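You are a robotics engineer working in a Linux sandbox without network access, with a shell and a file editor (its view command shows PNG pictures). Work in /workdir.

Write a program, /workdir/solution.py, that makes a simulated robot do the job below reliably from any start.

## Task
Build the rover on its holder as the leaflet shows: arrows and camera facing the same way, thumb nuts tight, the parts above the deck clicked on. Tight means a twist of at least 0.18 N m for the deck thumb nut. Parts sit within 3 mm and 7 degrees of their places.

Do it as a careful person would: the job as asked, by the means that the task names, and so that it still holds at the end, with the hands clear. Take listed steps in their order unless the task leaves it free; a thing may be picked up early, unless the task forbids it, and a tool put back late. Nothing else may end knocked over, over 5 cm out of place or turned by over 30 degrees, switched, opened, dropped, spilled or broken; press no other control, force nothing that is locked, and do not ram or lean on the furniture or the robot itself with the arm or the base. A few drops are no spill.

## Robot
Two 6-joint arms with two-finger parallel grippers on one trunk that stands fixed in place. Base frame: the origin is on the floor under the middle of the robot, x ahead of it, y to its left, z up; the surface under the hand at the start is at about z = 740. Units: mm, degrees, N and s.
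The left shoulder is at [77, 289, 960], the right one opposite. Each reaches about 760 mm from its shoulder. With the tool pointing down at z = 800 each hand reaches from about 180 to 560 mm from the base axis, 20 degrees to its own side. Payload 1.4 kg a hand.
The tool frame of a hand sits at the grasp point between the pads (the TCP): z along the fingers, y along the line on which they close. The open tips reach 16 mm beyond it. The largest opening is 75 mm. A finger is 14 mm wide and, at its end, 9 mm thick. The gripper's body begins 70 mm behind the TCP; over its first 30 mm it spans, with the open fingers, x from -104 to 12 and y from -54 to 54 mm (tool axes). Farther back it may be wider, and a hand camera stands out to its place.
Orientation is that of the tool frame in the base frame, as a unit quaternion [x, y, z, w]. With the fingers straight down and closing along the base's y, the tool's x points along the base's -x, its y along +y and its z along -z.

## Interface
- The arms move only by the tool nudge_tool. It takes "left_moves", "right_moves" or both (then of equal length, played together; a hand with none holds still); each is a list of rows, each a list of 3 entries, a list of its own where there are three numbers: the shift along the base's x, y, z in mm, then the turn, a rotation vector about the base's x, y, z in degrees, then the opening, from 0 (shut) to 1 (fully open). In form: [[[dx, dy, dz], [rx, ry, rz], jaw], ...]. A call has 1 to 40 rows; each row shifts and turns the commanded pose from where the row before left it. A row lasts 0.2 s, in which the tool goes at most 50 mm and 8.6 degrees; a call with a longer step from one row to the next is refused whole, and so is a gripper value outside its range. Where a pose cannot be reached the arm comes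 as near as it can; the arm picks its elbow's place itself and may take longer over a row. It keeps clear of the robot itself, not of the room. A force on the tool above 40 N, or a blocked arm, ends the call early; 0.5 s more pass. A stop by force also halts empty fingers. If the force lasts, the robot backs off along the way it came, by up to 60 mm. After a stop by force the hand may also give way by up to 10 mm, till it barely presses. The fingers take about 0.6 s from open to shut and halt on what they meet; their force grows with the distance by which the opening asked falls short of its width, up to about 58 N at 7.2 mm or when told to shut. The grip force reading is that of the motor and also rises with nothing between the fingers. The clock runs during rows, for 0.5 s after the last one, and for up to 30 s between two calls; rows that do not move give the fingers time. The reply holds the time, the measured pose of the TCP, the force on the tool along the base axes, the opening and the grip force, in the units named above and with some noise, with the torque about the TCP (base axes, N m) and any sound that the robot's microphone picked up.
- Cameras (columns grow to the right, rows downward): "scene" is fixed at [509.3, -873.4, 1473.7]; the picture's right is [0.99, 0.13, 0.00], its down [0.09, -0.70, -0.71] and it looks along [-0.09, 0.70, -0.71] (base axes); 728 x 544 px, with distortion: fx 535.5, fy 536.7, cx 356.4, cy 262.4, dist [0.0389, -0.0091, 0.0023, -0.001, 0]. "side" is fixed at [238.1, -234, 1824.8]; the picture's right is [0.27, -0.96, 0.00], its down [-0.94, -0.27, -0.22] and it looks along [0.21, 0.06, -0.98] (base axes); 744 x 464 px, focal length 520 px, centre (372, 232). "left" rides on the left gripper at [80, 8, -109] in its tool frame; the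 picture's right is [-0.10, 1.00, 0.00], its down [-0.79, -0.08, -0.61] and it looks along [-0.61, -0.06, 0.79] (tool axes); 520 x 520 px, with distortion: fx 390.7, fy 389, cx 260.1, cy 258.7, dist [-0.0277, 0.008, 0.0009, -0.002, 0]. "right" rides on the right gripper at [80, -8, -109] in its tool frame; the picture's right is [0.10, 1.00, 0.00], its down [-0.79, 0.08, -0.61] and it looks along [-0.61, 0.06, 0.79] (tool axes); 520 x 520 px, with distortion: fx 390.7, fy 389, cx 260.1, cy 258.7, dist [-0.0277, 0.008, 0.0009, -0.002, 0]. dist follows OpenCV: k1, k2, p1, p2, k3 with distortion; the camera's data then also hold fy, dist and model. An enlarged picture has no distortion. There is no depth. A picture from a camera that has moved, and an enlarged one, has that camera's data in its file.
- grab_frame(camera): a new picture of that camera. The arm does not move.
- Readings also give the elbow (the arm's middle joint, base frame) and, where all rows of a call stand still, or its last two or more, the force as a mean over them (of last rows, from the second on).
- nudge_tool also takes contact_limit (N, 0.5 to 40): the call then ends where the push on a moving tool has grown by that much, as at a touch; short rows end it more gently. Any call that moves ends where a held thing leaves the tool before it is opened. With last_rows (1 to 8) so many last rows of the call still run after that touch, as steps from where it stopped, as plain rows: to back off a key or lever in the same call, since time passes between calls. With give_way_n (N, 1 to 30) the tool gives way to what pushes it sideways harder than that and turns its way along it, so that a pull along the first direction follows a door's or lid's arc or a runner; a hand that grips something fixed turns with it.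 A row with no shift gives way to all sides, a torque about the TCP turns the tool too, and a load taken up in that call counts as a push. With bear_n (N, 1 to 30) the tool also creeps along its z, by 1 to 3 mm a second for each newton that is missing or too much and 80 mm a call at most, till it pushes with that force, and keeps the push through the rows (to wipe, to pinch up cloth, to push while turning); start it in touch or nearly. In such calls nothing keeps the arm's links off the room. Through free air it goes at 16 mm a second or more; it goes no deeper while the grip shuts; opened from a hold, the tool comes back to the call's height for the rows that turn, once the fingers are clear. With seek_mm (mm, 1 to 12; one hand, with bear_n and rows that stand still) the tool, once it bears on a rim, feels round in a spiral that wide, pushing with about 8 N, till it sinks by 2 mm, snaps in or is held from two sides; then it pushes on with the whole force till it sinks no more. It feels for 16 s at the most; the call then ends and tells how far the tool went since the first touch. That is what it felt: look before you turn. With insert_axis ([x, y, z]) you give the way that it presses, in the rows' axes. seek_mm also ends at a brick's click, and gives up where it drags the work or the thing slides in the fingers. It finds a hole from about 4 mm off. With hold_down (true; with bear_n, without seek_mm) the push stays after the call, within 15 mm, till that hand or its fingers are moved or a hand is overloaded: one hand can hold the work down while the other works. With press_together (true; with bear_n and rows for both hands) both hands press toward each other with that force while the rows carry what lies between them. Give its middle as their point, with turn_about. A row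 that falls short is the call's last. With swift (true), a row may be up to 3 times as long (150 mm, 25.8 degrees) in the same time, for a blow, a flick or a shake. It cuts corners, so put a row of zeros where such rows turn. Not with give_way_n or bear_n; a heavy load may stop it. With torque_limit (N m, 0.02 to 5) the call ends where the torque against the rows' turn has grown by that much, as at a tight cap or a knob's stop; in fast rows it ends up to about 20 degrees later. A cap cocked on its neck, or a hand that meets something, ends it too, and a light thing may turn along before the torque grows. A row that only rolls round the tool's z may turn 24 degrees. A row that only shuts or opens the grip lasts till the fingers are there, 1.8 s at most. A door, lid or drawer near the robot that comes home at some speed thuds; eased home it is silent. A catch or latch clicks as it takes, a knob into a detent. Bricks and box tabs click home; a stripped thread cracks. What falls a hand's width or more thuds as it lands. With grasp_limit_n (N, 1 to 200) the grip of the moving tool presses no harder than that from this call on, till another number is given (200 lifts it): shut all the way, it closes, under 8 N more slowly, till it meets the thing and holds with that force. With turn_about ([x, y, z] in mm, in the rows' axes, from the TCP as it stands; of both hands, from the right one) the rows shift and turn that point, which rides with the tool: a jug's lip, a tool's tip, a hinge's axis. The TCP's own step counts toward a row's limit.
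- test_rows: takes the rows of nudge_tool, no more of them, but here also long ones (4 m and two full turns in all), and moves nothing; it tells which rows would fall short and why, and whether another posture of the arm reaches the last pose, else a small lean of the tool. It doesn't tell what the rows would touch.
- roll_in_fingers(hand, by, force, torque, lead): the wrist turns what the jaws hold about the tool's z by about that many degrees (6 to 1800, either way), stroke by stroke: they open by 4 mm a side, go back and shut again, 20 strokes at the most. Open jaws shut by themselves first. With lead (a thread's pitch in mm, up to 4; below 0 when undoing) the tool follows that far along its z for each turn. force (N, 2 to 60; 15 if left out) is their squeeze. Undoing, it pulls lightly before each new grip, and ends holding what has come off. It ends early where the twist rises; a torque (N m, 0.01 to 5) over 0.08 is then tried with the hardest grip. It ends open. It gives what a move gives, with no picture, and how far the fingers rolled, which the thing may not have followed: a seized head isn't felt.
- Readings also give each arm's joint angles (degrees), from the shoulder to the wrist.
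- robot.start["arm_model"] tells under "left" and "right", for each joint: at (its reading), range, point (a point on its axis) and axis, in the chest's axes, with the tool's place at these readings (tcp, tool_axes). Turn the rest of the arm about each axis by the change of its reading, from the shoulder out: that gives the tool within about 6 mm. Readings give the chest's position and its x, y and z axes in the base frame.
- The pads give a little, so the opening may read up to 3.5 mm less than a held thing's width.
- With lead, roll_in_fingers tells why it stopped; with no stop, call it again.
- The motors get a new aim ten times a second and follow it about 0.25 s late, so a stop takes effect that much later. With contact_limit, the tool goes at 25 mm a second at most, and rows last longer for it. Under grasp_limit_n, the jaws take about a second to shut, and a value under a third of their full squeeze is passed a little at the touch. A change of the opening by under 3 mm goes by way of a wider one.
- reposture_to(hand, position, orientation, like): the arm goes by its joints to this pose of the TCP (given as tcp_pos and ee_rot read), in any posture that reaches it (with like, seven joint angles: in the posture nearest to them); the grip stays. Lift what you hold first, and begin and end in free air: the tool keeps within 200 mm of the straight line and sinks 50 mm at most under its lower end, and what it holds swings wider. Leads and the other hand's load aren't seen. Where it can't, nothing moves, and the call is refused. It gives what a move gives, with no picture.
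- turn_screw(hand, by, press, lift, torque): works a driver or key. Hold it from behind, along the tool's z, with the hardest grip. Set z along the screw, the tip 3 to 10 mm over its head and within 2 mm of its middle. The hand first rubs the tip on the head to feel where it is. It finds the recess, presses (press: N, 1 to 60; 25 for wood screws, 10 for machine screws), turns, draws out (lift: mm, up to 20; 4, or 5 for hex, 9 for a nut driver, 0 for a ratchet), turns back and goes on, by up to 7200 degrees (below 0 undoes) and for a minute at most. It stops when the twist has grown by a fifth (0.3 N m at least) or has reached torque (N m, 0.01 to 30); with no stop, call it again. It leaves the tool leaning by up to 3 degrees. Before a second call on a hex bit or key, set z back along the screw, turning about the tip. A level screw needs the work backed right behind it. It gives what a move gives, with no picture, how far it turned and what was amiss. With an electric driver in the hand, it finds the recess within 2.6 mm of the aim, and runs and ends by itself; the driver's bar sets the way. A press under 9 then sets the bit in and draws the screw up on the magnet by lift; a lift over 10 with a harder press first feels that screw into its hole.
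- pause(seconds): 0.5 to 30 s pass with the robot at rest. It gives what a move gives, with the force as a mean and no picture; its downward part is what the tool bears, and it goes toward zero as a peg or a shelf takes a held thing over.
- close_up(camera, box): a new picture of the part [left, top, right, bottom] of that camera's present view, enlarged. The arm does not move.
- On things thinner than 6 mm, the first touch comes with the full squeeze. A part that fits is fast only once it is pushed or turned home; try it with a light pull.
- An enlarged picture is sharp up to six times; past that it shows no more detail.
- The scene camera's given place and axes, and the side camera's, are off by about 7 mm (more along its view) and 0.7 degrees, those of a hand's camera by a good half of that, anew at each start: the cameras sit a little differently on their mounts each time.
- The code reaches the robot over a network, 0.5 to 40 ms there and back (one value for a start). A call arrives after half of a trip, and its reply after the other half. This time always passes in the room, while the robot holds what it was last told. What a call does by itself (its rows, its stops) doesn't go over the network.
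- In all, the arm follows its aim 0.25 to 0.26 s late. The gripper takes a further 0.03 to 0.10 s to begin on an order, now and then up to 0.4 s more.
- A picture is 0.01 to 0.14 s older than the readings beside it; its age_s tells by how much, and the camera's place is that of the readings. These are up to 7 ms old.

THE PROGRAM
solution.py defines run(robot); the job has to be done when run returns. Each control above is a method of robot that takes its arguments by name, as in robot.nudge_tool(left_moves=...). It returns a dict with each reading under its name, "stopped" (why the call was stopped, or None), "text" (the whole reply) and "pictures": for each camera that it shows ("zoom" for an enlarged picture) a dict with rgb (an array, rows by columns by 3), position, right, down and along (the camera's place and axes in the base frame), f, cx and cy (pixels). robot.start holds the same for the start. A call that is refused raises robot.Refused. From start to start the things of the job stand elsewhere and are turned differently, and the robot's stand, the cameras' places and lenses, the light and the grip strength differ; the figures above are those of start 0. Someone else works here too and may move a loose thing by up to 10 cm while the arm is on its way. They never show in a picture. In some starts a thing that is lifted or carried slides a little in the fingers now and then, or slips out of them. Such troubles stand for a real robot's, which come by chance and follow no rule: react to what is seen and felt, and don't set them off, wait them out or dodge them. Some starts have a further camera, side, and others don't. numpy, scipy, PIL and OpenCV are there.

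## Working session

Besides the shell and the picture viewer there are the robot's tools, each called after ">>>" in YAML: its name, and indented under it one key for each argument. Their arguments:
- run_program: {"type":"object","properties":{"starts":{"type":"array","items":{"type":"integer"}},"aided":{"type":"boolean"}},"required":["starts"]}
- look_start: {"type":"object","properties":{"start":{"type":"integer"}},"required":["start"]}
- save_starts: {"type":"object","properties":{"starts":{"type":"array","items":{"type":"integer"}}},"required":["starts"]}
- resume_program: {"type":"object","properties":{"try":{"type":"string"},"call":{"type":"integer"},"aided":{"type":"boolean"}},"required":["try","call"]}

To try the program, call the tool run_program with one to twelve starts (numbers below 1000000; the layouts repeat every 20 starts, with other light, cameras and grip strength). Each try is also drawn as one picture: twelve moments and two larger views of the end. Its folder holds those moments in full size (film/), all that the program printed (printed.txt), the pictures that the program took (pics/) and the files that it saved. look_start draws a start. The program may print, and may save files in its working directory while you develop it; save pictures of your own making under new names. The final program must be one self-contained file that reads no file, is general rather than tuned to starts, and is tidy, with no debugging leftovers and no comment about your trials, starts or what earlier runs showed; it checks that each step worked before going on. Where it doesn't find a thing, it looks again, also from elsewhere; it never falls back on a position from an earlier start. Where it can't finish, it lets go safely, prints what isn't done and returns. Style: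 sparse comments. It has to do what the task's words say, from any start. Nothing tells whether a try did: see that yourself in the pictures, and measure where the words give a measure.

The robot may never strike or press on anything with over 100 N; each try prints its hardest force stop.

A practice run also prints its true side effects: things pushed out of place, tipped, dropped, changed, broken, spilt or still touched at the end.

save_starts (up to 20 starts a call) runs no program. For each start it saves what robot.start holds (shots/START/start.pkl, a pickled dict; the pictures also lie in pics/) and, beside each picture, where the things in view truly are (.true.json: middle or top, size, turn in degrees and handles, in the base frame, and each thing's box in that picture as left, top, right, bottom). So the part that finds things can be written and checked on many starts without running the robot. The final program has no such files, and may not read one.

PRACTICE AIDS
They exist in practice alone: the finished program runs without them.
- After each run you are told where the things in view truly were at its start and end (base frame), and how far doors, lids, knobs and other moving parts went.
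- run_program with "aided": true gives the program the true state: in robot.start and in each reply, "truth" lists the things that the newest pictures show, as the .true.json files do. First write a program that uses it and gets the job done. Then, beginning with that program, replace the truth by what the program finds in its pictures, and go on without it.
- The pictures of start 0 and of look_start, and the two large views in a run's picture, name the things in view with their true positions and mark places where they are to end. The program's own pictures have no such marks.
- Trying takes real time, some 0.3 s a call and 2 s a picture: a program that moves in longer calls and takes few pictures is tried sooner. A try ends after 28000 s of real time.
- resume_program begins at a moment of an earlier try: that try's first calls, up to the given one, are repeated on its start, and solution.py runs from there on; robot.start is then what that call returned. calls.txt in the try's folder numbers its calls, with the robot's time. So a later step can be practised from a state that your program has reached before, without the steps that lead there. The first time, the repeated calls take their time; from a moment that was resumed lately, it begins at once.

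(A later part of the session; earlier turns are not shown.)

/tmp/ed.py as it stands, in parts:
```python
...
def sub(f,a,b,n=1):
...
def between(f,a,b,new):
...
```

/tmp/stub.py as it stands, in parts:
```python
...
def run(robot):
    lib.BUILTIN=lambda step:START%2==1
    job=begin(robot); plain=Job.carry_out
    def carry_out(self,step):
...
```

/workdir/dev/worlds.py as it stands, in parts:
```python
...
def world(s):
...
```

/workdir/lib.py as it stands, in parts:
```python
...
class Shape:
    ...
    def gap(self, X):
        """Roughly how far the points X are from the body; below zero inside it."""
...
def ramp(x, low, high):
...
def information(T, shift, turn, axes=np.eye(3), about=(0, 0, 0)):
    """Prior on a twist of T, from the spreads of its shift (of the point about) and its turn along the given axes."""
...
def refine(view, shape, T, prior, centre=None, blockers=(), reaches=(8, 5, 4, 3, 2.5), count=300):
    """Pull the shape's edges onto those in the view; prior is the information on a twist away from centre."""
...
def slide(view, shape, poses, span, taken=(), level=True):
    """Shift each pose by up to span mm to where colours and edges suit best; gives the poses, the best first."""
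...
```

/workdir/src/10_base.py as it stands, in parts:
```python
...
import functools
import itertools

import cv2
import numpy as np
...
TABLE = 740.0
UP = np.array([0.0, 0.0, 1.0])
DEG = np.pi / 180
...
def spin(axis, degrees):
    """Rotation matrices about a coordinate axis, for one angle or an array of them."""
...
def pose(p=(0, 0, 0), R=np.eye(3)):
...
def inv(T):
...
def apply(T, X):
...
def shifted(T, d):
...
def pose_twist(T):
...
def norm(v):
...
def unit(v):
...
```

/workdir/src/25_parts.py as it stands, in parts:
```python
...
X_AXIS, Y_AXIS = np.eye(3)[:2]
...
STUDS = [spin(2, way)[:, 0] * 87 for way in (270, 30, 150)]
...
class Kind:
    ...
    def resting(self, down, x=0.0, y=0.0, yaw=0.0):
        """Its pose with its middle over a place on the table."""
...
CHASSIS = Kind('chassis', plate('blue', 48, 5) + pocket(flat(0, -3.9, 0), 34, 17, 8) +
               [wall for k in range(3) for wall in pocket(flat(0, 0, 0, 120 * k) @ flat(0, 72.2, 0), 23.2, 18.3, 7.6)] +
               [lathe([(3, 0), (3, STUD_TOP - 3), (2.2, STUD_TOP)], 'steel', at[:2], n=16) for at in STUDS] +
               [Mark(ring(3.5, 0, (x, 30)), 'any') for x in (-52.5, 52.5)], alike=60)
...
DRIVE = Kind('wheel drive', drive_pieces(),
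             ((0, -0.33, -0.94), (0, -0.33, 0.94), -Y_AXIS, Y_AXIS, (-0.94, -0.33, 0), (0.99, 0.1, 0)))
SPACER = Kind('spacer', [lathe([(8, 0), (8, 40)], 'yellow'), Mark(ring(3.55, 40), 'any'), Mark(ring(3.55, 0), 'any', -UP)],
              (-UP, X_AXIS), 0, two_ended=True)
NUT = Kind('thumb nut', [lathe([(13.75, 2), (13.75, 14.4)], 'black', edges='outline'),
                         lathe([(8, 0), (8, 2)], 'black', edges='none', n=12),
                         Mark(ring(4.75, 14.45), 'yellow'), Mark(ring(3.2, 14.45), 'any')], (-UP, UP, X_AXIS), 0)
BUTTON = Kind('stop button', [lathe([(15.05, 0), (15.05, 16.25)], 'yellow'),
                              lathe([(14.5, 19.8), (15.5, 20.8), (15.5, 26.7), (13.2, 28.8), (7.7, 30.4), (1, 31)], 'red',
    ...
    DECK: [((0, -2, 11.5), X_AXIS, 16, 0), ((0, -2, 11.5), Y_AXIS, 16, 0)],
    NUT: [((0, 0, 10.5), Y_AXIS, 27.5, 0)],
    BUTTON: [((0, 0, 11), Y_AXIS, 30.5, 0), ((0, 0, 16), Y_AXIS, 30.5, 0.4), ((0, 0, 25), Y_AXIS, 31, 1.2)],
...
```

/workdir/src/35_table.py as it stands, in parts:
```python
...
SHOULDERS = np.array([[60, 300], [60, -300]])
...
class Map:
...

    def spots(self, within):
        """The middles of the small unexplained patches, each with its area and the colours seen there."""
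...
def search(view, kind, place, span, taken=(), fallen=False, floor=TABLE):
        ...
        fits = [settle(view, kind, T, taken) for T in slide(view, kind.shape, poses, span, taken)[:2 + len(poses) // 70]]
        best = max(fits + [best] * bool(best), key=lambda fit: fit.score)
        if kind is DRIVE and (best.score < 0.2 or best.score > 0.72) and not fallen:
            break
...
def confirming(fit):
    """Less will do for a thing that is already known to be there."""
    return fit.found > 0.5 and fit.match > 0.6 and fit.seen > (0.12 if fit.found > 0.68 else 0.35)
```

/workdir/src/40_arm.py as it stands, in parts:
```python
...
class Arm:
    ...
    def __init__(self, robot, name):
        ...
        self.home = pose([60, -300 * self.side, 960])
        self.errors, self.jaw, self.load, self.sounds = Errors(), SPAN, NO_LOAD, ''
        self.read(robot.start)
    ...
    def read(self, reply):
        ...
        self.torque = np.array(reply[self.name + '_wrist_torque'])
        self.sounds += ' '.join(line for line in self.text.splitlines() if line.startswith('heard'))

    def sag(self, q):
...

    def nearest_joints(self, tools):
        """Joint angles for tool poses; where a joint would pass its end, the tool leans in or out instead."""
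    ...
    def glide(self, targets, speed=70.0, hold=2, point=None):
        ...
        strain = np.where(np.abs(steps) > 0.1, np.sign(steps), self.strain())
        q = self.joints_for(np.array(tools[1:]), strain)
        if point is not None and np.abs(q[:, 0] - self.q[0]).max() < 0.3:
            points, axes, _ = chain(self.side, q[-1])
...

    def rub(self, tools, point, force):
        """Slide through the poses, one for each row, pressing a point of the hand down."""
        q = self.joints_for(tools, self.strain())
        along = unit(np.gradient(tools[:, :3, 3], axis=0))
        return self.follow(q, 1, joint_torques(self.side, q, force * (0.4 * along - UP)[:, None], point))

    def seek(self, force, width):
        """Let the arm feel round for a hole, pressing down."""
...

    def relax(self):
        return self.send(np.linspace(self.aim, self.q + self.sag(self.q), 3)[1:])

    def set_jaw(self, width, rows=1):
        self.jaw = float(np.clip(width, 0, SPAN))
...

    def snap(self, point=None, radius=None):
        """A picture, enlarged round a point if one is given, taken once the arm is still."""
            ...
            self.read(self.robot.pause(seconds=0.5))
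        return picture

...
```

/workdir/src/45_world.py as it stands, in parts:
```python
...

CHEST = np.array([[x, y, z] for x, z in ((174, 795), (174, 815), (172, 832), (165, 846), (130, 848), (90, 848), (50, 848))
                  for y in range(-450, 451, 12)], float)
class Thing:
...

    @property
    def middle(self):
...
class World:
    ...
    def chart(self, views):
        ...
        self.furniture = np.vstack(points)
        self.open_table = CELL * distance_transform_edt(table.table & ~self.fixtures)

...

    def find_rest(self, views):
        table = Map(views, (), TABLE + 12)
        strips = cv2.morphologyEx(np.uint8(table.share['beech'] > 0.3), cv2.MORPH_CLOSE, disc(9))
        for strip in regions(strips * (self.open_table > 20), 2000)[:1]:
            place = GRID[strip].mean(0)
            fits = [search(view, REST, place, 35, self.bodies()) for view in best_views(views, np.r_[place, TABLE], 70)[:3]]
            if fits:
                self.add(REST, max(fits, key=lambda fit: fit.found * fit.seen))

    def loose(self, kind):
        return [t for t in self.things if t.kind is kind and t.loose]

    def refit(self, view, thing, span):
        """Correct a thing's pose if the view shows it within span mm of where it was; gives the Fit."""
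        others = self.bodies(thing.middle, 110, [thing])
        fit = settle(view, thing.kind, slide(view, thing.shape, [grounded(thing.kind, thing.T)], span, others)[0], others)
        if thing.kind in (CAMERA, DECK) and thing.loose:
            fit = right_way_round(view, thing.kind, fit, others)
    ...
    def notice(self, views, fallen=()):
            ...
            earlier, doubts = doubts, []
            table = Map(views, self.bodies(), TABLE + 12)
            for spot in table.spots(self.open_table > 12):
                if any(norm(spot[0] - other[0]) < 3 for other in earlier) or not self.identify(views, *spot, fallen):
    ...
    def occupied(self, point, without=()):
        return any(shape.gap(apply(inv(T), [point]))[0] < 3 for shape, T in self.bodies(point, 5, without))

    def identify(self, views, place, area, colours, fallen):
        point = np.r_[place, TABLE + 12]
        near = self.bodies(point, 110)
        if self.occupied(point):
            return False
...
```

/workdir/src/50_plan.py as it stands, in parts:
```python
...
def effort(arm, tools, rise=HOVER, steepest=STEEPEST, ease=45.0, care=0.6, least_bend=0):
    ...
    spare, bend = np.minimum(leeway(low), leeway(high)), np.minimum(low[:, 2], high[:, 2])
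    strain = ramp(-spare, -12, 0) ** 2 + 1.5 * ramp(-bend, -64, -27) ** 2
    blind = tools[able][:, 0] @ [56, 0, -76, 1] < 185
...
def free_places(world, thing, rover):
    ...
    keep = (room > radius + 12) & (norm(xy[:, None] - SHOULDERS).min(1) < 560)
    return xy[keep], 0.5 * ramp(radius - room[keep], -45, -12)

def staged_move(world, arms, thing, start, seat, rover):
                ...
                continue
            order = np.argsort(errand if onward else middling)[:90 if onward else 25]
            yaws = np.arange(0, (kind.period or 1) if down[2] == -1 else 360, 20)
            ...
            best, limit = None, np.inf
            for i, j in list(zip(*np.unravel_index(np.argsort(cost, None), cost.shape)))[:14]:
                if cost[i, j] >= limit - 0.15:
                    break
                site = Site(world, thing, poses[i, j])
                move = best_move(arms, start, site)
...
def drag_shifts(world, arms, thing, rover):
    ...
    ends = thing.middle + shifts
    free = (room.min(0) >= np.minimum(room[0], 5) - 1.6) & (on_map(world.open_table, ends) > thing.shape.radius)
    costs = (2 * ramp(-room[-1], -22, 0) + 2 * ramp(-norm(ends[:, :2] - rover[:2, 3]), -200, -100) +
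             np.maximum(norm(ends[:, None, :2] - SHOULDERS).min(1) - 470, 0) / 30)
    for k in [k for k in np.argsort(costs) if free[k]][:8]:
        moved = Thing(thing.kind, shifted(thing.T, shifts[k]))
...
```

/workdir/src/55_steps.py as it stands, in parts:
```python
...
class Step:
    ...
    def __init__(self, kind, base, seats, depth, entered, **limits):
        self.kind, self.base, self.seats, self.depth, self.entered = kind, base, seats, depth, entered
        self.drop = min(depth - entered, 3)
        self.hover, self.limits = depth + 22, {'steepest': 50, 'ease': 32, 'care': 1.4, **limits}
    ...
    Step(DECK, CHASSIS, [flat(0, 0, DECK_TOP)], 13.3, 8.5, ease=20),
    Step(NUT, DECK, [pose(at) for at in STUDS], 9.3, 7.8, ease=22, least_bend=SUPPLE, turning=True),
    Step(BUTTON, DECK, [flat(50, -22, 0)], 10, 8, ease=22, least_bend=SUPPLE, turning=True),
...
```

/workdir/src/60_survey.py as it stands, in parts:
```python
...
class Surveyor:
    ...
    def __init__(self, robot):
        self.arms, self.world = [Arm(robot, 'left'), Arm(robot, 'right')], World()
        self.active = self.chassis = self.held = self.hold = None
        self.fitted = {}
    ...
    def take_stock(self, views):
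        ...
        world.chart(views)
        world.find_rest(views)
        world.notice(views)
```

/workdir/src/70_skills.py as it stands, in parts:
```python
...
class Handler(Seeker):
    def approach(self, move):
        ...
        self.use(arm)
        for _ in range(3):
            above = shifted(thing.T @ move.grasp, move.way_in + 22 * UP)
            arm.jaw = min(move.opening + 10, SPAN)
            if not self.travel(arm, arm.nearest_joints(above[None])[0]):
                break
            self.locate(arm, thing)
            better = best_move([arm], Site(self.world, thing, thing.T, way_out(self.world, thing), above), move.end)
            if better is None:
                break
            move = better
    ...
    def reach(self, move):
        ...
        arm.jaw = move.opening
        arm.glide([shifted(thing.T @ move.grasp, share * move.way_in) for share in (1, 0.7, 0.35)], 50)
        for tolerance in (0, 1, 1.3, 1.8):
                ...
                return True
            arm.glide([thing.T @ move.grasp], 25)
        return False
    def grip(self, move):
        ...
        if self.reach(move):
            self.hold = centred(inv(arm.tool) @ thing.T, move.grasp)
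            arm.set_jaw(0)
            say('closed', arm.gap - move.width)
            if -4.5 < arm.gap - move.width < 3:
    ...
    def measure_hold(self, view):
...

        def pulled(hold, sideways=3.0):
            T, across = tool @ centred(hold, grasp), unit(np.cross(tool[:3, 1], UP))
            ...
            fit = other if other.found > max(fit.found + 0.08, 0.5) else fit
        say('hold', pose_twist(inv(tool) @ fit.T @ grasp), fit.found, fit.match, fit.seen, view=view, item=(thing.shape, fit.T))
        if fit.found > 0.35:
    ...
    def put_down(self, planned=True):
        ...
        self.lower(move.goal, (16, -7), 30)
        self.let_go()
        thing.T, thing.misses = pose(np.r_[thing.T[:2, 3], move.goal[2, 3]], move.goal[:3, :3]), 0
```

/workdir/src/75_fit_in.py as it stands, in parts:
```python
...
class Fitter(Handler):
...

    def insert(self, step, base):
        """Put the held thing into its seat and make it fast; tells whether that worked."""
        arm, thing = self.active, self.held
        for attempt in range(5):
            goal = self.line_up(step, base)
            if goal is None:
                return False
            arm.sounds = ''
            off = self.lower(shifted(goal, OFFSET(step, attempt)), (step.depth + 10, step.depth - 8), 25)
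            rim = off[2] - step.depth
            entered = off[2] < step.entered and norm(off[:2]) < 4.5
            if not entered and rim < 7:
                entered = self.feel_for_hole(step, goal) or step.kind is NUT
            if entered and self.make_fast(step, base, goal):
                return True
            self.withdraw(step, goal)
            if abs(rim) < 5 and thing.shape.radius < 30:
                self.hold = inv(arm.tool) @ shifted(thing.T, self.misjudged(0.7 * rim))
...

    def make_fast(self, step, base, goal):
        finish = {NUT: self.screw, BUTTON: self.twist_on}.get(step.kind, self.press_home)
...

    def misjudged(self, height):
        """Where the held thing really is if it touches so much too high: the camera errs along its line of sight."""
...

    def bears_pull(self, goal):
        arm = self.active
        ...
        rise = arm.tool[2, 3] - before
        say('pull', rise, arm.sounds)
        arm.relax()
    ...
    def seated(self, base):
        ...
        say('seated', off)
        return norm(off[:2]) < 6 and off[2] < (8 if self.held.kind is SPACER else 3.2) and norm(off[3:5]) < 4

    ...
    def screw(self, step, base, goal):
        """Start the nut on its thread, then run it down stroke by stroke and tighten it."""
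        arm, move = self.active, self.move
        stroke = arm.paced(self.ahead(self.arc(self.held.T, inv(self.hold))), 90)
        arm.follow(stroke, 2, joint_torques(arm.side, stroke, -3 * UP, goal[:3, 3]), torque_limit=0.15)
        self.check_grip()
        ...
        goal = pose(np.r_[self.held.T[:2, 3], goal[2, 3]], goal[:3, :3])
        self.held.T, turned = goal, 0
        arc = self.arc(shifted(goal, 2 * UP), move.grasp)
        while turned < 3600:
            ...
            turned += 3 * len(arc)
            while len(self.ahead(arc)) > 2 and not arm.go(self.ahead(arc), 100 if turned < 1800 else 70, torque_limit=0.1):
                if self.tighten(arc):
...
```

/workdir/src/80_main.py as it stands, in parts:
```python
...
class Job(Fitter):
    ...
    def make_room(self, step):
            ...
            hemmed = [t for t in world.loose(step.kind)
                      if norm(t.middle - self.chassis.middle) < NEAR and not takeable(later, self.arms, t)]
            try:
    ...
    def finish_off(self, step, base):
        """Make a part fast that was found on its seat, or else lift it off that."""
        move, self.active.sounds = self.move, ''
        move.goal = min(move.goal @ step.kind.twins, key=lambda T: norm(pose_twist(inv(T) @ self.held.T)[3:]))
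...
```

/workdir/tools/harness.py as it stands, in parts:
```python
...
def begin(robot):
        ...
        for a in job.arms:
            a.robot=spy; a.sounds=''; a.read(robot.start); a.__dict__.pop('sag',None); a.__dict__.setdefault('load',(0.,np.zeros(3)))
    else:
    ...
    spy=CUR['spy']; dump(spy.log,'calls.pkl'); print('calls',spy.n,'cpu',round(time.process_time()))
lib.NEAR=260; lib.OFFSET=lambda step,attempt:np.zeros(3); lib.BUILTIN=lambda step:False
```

```bash
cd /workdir
cat > dev/e.py <<'E'
from ed import *
f='src/40_arm.py'
sub(f,"""        self.errors, self.jaw, self.load, self.sounds = Errors(), SPAN, NO_LOAD, ''""","""        self.errors, self.jaw, self.load, self.clicked = Errors(), SPAN, NO_LOAD, False""")
sub(f,"""        self.sounds += ' '.join(line for line in self.text.splitlines() if line.startswith('heard'))
""","""        self.listen(self.text)

    def listen(self, text):
        \"\"\"A part snaps as it clicks on, and pops as it comes off again.\"\"\"
        for sound in re.findall('snap|pop', ' '.join(re.findall('heard.*', text))):
            self.clicked = sound == 'snap'
""")
between(f,"    def nearest_joints(","    @property",'''    def nearest_joints(self, tools, strain=0.0, margin=(2.5, 9.5, 2.5)):
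        """Joint angles for tool poses; where a joint would come too near its end, the tool leans in or out instead."""
        across = unit(np.cross(tools[:, :3, 3] - self.home[:3, 3], UP))
        leans = np.r_[0, np.outer(np.arange(1, 50), [1, -1]).ravel()]
        turns = Rotation.from_rotvec((leans[:, None, None] * DEG * across).reshape(-1, 3)).as_matrix()
        q = self.joints_for(pose(tools[:, :3, 3], turns.reshape(len(leans), -1, 3, 3) @ tools[:, :3, :3]), strain)
        spare = (np.minimum(q - LOWER, UPPER - q)[..., 1:4] - margin).min(-1)
        best = np.argmax(np.minimum(spare, 0) - 0.01 * np.abs(leans)[:, None], 0)
        return np.clip(q[best, np.arange(len(tools))], LOWER + 1, UPPER - 1)

''')
sub(f,"""        q = self.joints_for(np.array(tools[1:]), strain)
""","""        q = self.nearest_joints(np.array(tools[1:]), strain, 1.5)
""")
sub(f,"""        q = self.joints_for(tools, self.strain())
        along""","""        q = self.nearest_joints(tools, self.strain(), 1.5)
        along""")
between(f,"    def seek(","    def relax","")
between(f,"    def set_jaw(","    def snap(",'''    def set_jaw(self, *widths):
        for width in widths:
            self.jaw = float(np.clip(width, 0, SPAN))
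            self.send([self.aim])

''')
between(f,"        for _ in range(3):\n            picture","        return picture",'''        for _ in range(3):
            reply = self.robot.close_up(camera=self.name, box=box)
            self.listen(reply['text'])
            picture = reply['pictures']['zoom']
            if norm(picture['position'] - (chain(self.side, self.q)[2] @ self.mount)[:3, 3]) < 2.8:
                break
            say('moving', picture['position'] - (chain(self.side, self.q)[2] @ self.mount)[:3, 3])
            self.read(self.robot.pause(seconds=0.5))
''')
sub('src/10_base.py',"import itertools\n","import itertools\nimport re\n")

f='src/25_parts.py'
sub(f,"NUT: [((0, 0, 10.5), Y_AXIS, 27.5, 0)],","NUT: [((0, 0, 10.5), Y_AXIS, 27.5, 0), ((0, 0, 4.5), Y_AXIS, 27.5, 0.6)],")

f='src/35_table.py'
sub(f,'''    def spots(self''','''    def gaps(self):
        """The unexplained strips that are longer than any part, such as the gap between two tables."""
        strips = np.zeros_like(self.covered)
        for patch in regions(cv2.morphologyEx(self.covered.astype(np.uint8), cv2.MORPH_CLOSE, disc(9)), 1500):
            breadth, length = np.sqrt(12 * np.linalg.eigvalsh(np.cov(GRID[patch].T)))
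            strips |= patch & (length > 130) & (breadth < 0.3 * length)
        return strips

    def spots(self''')
sub(f,'''        best = max(fits + [best] * bool(best), key=lambda fit: fit.score)
''','''        fit = max(fits, key=lambda fit: fit.score)
        if best is None or fit.score > best.score + (0.1 if fit.T[2, 2] < 0.6 < best.T[2, 2] else 0):
            best = fit
''')
sub(f,"""    return fit.found > 0.5 and fit.match > 0.6 and fit.seen > (0.12 if fit.found > 0.68 else 0.35)""",
"""    return fit.found > 0.5 and fit.match > (0.48 if fit.found > 0.6 else 0.6) and fit.seen > (0.12 if fit.found > 0.68 else 0.35)""")

f='src/45_world.py'
sub(f,"for x, z in ((174, 795), (174, 815), (172, 832), (165, 846), (130, 848), (90, 848), (50, 848))","for x, z in ((184, 795), (184, 815), (182, 836), (172, 854), (130, 858), (90, 858), (50, 858))")
sub(f,"distance_transform_edt(table.table & ~self.fixtures)","distance_transform_edt(table.table & ~self.fixtures & ~table.gaps())")
between(f,"    def find_rest(","    def loose(",'''    def find_rest(self, views):
        """The wooden bar: its line comes from its edges, its place along that from its colour."""
        table = Map(views, self.bodies(), TABLE + 16)
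        strips = cv2.morphologyEx(np.uint8(table.share['beech'] > 0.3), cv2.MORPH_CLOSE, disc(9))
        for strip in regions(strips * (self.open_table > 20), 1500)[:1]:
            place = GRID[strip].mean(0)
            fits = [search(view, REST, place, 35, self.bodies()) for view in best_views(views, np.r_[place, TABLE], 70)[:3]]
            if fits:
                poses = max(fits, key=lambda fit: fit.found * fit.seen).T @ pose(np.outer(np.arange(-90, 91, 3), X_AXIS))
                top = [[x, y, 20] for x in range(-114, 115, 3) for y in (-10, 0, 10)]
                beech = on_map(np.where(table.count > 0, table.share['beech'] - 0.25 * table.share['wood'], 0), apply(poses, top))
                self.things.append(Thing(REST, poses[np.argmax(beech.sum(1))]))

    def parts(self):
        return [(t.shape, t.T) for t in self.things if t.kind is not REST]

''')
sub(f,"table = Map(views, self.bodies(), TABLE + 12)\n            for spot","table = Map(views, self.parts(), TABLE + 12)\n            for spot")
sub(f,"""        return any(shape.gap(apply(inv(T), [point]))[0] < 3 for shape, T in self.bodies(point, 5, without))""",
"""        return any(t.shape.gap(apply(inv(t.T), [point]))[0] < 3 for t in self.near(point, 5, without) if t.kind is not REST)""")
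sub(f,"        near = self.bodies(point, 110)\n","        near = self.bodies(point, 110, [t for t in self.things if t.kind is REST])\n")
f='src/60_survey.py'
sub(f,"""        world.find_rest(views)
        world.notice(views)""","""        world.notice(views)
        world.find_rest(views)""")

f='src/50_plan.py'
sub(f,"strain = ramp(-spare, -12, 0) ** 2 + 1.5 * ramp(-bend, -64, -27) ** 2","strain = ramp(-spare, -12, 0) ** 2 + 1.5 * ramp(-bend, -64, -27) ** 2 + 2.5 * ramp(-low[:, 2], -42, -28) ** 2")
sub(f,"    return xy[keep], 0.5 * ramp(radius - room[keep], -45, -12)","    return xy[keep], 0.5 * ramp(radius - room[keep], -45, -12) + 1.5 * ramp(-xy[keep, 0], -330, -230)")
sub(f,"""            for i, j in list(zip(*np.unravel_index(np.argsort(cost, None), cost.shape)))[:14]:
                if cost[i, j] >= limit - 0.15:
                    break
""","""            for tried in range(50):
                i, j = np.unravel_index(np.argmin(cost), cost.shape)
                if cost[i, j] >= limit - 0.15 or best and tried > 13:
                    break
                cost[norm(places[order] - places[order[i]]) < 40] += 0.1
                cost[:, j] += 0.05
                cost[i, j] = np.inf
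""")
sub(f,"order = np.argsort(errand if onward else middling)[:90 if onward else 25]","order = np.argsort(errand if onward else middling)[:90 if onward else 60]")
sub(f,"""    free = (room.min(0) >= np.minimum(room[0], 5) - 1.6) & (on_map(world.open_table, ends) > thing.shape.radius)
    costs = (2 * ramp(-room[-1], -22, 0) + 2 * ramp(-norm(ends[:, :2] - rover[:2, 3]), -200, -100) +
             np.maximum(norm(ends[:, None, :2] - SHOULDERS).min(1) - 470, 0) / 30)
""","""    inland = np.minimum(on_map(world.open_table, ends) - thing.shape.radius - 10, on_map(world.open_table, ends - shifts / 2) - 15)
    free = (room.min(0) >= np.minimum(room[0], 5) - 1.6) & (inland > 0)
    reaches = norm(ends[:, None, :2] - SHOULDERS)
    costs = (2 * ramp(-room[-1], -22, 0) + 2 * ramp(-norm(ends[:, :2] - rover[:2, 3]), -200, -100) +
             np.maximum(reaches.min(1) - 470, 0) / 30 + reaches.max(1) / 200 + 2 * ramp(-ends[:, 0], -330, -230))
""")

f='src/70_skills.py'
sub(f,"for share in (1, 0.7, 0.35)], 50)","for share in (1, 0.75, 0.48)], 50)")
sub(f,"""            arm.glide([thing.T @ move.grasp], 25)""","""            arm.glide([shifted(thing.T @ move.grasp, share * move.way_in) for share in ((0,) if tolerance else (0.36, 0))], 25)""")
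sub(f,"""            self.hold = centred(inv(arm.tool) @ thing.T, move.grasp)
            arm.set_jaw(0)
""","""            self.hold = self.sure_hold = centred(inv(arm.tool) @ thing.T, move.grasp)
            arm.set_jaw(move.width - 0.5, 0)
""")
between(f,"        def pulled(hold","        say('hold'",'''        def pulled(hold, sideways=3.0, tilt=5.0):
            T, across = tool @ centred(hold, grasp), unit(np.cross(tool[:3, 1], UP))
            axes = np.c_[across, tool[:3, 1], np.cross(across, tool[:3, 1])]
            prior = information(T, (sideways, 0.6, 3), (0.6, tilt, 0.8), axes, apply(grasp, [0, 0, 9]))
            return refine(view, thing.shape, tool @ hold, prior, T, others, (10, 7, 5, 4, 3, 2.5))

        fit = pulled(self.sure_hold, *((0.6, 0.5) if thing.shape.radius < 30 else (3, 1.2 if thing.kind is DRIVE else 0.6)))
        if fit.found < 0.75:
            turns = pose((0, 0, 9)) @ pose(R=spin(1, np.arange(-48, 49, 6))) @ pose((0, 0, -9))
            poses = slide(view, thing.shape, tool @ turns @ self.hold, 14, level=False)[:4] if fit.found < 0.62 else []
            other = max((pulled(hold) for hold in [self.hold] + [inv(tool) @ T for T in poses]), key=lambda f: f.found)
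            if other.found > max(fit.found + 0.12, 0.5):
                say('slid', fit.found, pose_twist(inv(tool) @ fit.T @ grasp))
                fit, self.sure_hold = other, inv(tool) @ other.T
''')
sub('src/60_survey.py',"self.active = self.chassis = self.held = self.hold = None","self.active = self.chassis = self.held = self.hold = self.sure_hold = None")

f='src/75_fit_in.py'
between(f,"    def insert(","    def make_fast",'''    def insert(self, step, base):
        """Put the held thing into its seat and make it fast; tells whether that worked."""
        for attempt in range(5):
            goal = self.line_up(step, base)
            if goal is None:
                return False
            self.active.clicked = False
            off = self.lower(goal, (step.depth + 10, step.depth - 7), 25)
            entered = off[2] < step.entered and norm(off[:2]) < 4.5
            if not entered and off[2] < step.depth + 7:
                entered = self.feel_for_hole(goal, step.drop, 137 * attempt) or step.kind is NUT
            if entered and self.make_fast(step, base, goal):
                return True
            self.withdraw(step, goal)
        return False

''')
between(f,"    def misjudged(","    def bears_pull",'''    def feel_for_hole(self, goal, drop, heading=0):
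        """Slide the held thing round in a widening spiral; tells whether it dropped or was caught."""
        arm, thing = self.active, self.held
        rim, places = thing.T[2, 3], []
        for turns in np.arange(0, 4, 0.5)[:, None] + np.linspace(0, 0.5, 7)[1:]:
            points = np.r_[goal[:2, 3], rim] + spin(2, heading - 360 * turns)[:, :, 0] * (0.4 + turns[:, None])
            arm.rub(pose(points, goal[:3, :3]) @ inv(self.hold), points[0], 3.0, min(0.15 + 0.1 * turns[0], 0.4))
            self.check_grip()
            places.append(thing.T[:2, 3])
            say('   rub', thing.T[:3, 3] - goal[:3, 3], points[-1] - goal[:3, 3])
            if thing.T[2, 3] < rim - drop or turns[0] > 1.2 and norm(np.diff(places[-3:], axis=0)).max() < 1.7:
                return True
        return False

    def press_home(self, step, base, goal):
        """Guide the entered thing down and press it in; on the deck it must click."""
        arm, thing = self.active, self.held
        for height in (step.depth - 22, -1):
            if -2 < height < thing.T[2, 3] - goal[2, 3] - 4:
                off = self.lower(goal, [height], 35)
                if off[2] > height + 5.5 and self.feel_for_hole(goal, 3):
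                    off = self.lower(goal, [height], 35)
                if off[2] > height + 5.5 or norm(off[:2]) > 4.5:
                    return False
        for force in (4,) if step.base is CHASSIS else (7, 12, 17):
            if force < 15 or not arm.clicked:
                arm.push(-force * UP, goal[:3, 3])
                self.check_grip()
        return (step.base is CHASSIS or arm.clicked) and self.seated(base)

''')
sub(f,"say('pull', rise, arm.sounds)","say('pull', rise)")
sub(f,"""        return norm(off[:2]) < 6 and off[2] < (8 if self.held.kind is SPACER else 3.2) and norm(off[3:5]) < 4""",
"""        if self.active.clicked or self.held.kind is SPACER:
            return norm(off[:2]) < 6 and off[2] < 5
        return norm(off[:2]) < 6 and off[2] < 4 and norm(off[3:5]) < 4""")
sub(f,"joint_torques(arm.side, stroke, -3 * UP, goal[:3, 3]), torque_limit=0.15)","joint_torques(arm.side, stroke, -3.5 * UP, goal[:3, 3]), torque_limit=0.2)")
sub(f,"""        self.held.T, turned = goal, 0
""","""        self.held.T, turned, free_run = goal, 0, 1500 * fresh
""")
sub(f,"""        arm, move = self.active, self.move
        stroke""","""        arm, move, fresh = self.active, self.move, self.move.start.T[2, 3] < goal[2, 3] - 10
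        stroke""")
sub(f,"""            while len(self.ahead(arc)) > 2 and not arm.go(self.ahead(arc), 100 if turned < 1800 else 70, torque_limit=0.1):""",
"""            speed, limit = (100, 0.2) if turned < free_run else (65, 0.13)
            while len(self.ahead(arc)) > 2 and not arm.go(self.ahead(arc), speed, torque_limit=limit):""")
sub('src/40_arm.py',"    def rub(self, tools, point, force):","    def rub(self, tools, point, force, grip=0.4):")
sub('src/40_arm.py',"force * (0.4 * along - UP)","force * (grip * along - UP)")
f='src/55_steps.py'
sub(f,"self.drop = min(depth - entered, 3)","self.drop = 1.8 if kind in (NUT, BUTTON) else 3")
sub(f,"for at in STUDS], 9.3, 7.8,","for at in STUDS], 8.5, 3.5,")
f='src/80_main.py'
sub(f,"move, self.active.sounds = self.move, ''","move, self.active.clicked = self.move, False")
sub(f,"""            self.let_go()
            thing.T, thing.loose, self.fitted[step.kind, k] = seats[k], False, thing
            return None""","""            self.let_go()
            thing.T = seats[k]
            if step.base is CHASSIS or step.kind is NUT or self.active.clicked:
                thing.loose, self.fitted[step.kind, k] = False, thing
            return None""")
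sub(f,"< NEAR and","< 260 and")
sub('tools/harness.py',"lib.NEAR=260; lib.OFFSET=lambda step,attempt:np.zeros(3); lib.BUILTIN=lambda step:False","")
sub('tools/harness.py',"a.sounds=''","a.clicked=False")
sub('/tmp/stub.py',"    lib.BUILTIN=lambda step:START%2==1\n","")
E
./py dev/e.py && cp /tmp/stub.py solution.py && cat > dev/fallen.py <<'E'
# offline: can each kind be recovered from each resting pose?
from harness import *
sys.path.insert(0,'dev'); from worlds import world
class R: t=0
lib.say=lambda *a,**k:None
rng=np.random.default_rng(int(sys.argv[2]) if len(sys.argv)>2 else 0)
b=world(int(sys.argv[1])); w=b.world
for a in b.arms: a.robot=R
for st in STEPS:
    for down in st.kind.downs[1:]:
        out=[]; t0=time.time()
        for rep in range(2):
            th=w.loose(st.kind)[0]; T0=th.T; pl=free_places(w,th,b.chassis.T)[0]; pl=pl[norm(pl-b.chassis.T[:2,3])<330]; p=pl[rng.integers(len(pl))]
            th.T=st.kind.resting(down,*p,rng.uniform(0,360)); o=''
            for i in range(6):
                m,k=choose(w,b.arms,st,[th],b.open_seats(st),b.chassis.T)
                if m is None:
                    r=best_drag(w,b.arms,th,b.chassis.T); o+='d' if r else '**NONE**'
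                    if not r: break
                    th.T=shifted(th.T,r[3]); continue
                o+=f'{m.arm.name[0]}{m.cost:.1f} '; th.T=m.goal
                if k is not None: break
            else: o+='**LOOP**'
            out.append(o); th.T=T0
        print(st.kind.name,fmt(down),' | '.join(out),f'{time.time()-t0:.0f}s',flush=True)
    for th,(k,T) in zip(w.loose(st.kind),b.open_seats(st).items()): th.T=T; th.loose=False; b.fitted[st.kind,k]=th
E
./py dev/fallen.py 1
```

```text
battery [0.0 0.0 1.0] dl6.5 dl3.7 r0.5  | l6.5 dl3.7 r0.5  9s
battery [0.0 1.0 0.0] dddddd**LOOP** | dddddd**LOOP** 9s
battery [-0.0 -1.0 -0.0] l5.7 r0.5  | l5.4 r0.5  2s
battery [1.0 0.0 0.0] r3.6 r0.5  | dddddd**LOOP** 5s
battery [-1.0 -0.0 -0.0] l3.4 r0.5  | dl3.0 r0.5  3s
wheel drive [0.0 -0.3 0.9] l5.6 r3.7  | l5.6 r3.7  3s
wheel drive [-0.0 -1.0 -0.0] r3.7 l0.8  | r3.7  1s
wheel drive [0.0 1.0 0.0] dddddd**LOOP** | dddddd**LOOP** 10s
wheel drive [-0.9 -0.3 0.0] dddddd**LOOP** | dddddd**LOOP** 5s
wheel drive [1.0 0.1 0.0] l4.8 r0.6  | r5.1 r0.5  2s
spacer [1.0 0.0 0.0] dddddd**LOOP** | dddddd**LOOP** 24s
thumb nut [0.0 0.0 1.0] dddddd**LOOP** | dddddd**LOOP** 49s
thumb nut [1.0 0.0 0.0] dddddd**LOOP** | dddddd**LOOP** 30s
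stop button [0.0 0.0 1.0] r6.2 ddddd**LOOP** | r6.2 ddddd**LOOP** 14s
stop button [1.0 0.0 0.0] l4.4 r0.4  | r4.5 r0.4  8s
driver board [0.0 0.0 1.0] dddddd**LOOP** | dddddd**LOOP** 8s
driver board [0.0 0.9 0.5] dddddd**LOOP** | dddddd**LOOP** 10s
driver board [0.0 -0.9 0.5] dddddd**LOOP** | dddddd**LOOP** 6s
mast [1.0 0.0 0.0] dddddd**LOOP** | l2.3 r0.0  6s
mast [1.0 0.0 0.2] l3.8 r0.0  | dddddd**LOOP** 5s
camera [0.0 0.0 1.0] l6.5 ddddd**LOOP** | r6.8 ddddd**LOOP** 10s
camera [1.0 0.0 0.0] dddr4.7 r0.1  | l3.9 r0.1  4s
camera [-1.0 -0.0 -0.0] l3.3 r0.1  | r3.6  1s
camera [0.0 1.0 0.1] dddddd**LOOP** | dddddd**LOOP** 13s
camera [-0.0 -1.0 -0.0] dddddd**LOOP** | l2.8 r0.1  6s
```

```bash
cd /workdir; ls; wc -l src/*; nproc; free -g
```

```text
__pycache__
dev
lib.py
pics
py
resume.txt
runs
shots
solution.py
src
start0
tools
v
    89 src/10_base.py
   137 src/20_shape.py
   142 src/25_parts.py
   257 src/30_fit.py
   168 src/35_table.py
   303 src/40_arm.py
   162 src/45_world.py
   395 src/50_plan.py
    55 src/55_steps.py
   145 src/60_survey.py
    67 src/65_seek.py
   195 src/70_skills.py
   185 src/75_fit_in.py
   141 src/80_main.py
  2441 total
2
               total        used        free      shared  buff/cache   available
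Mem:               3           0           3           0           0           3
Swap:              0           0           0
```

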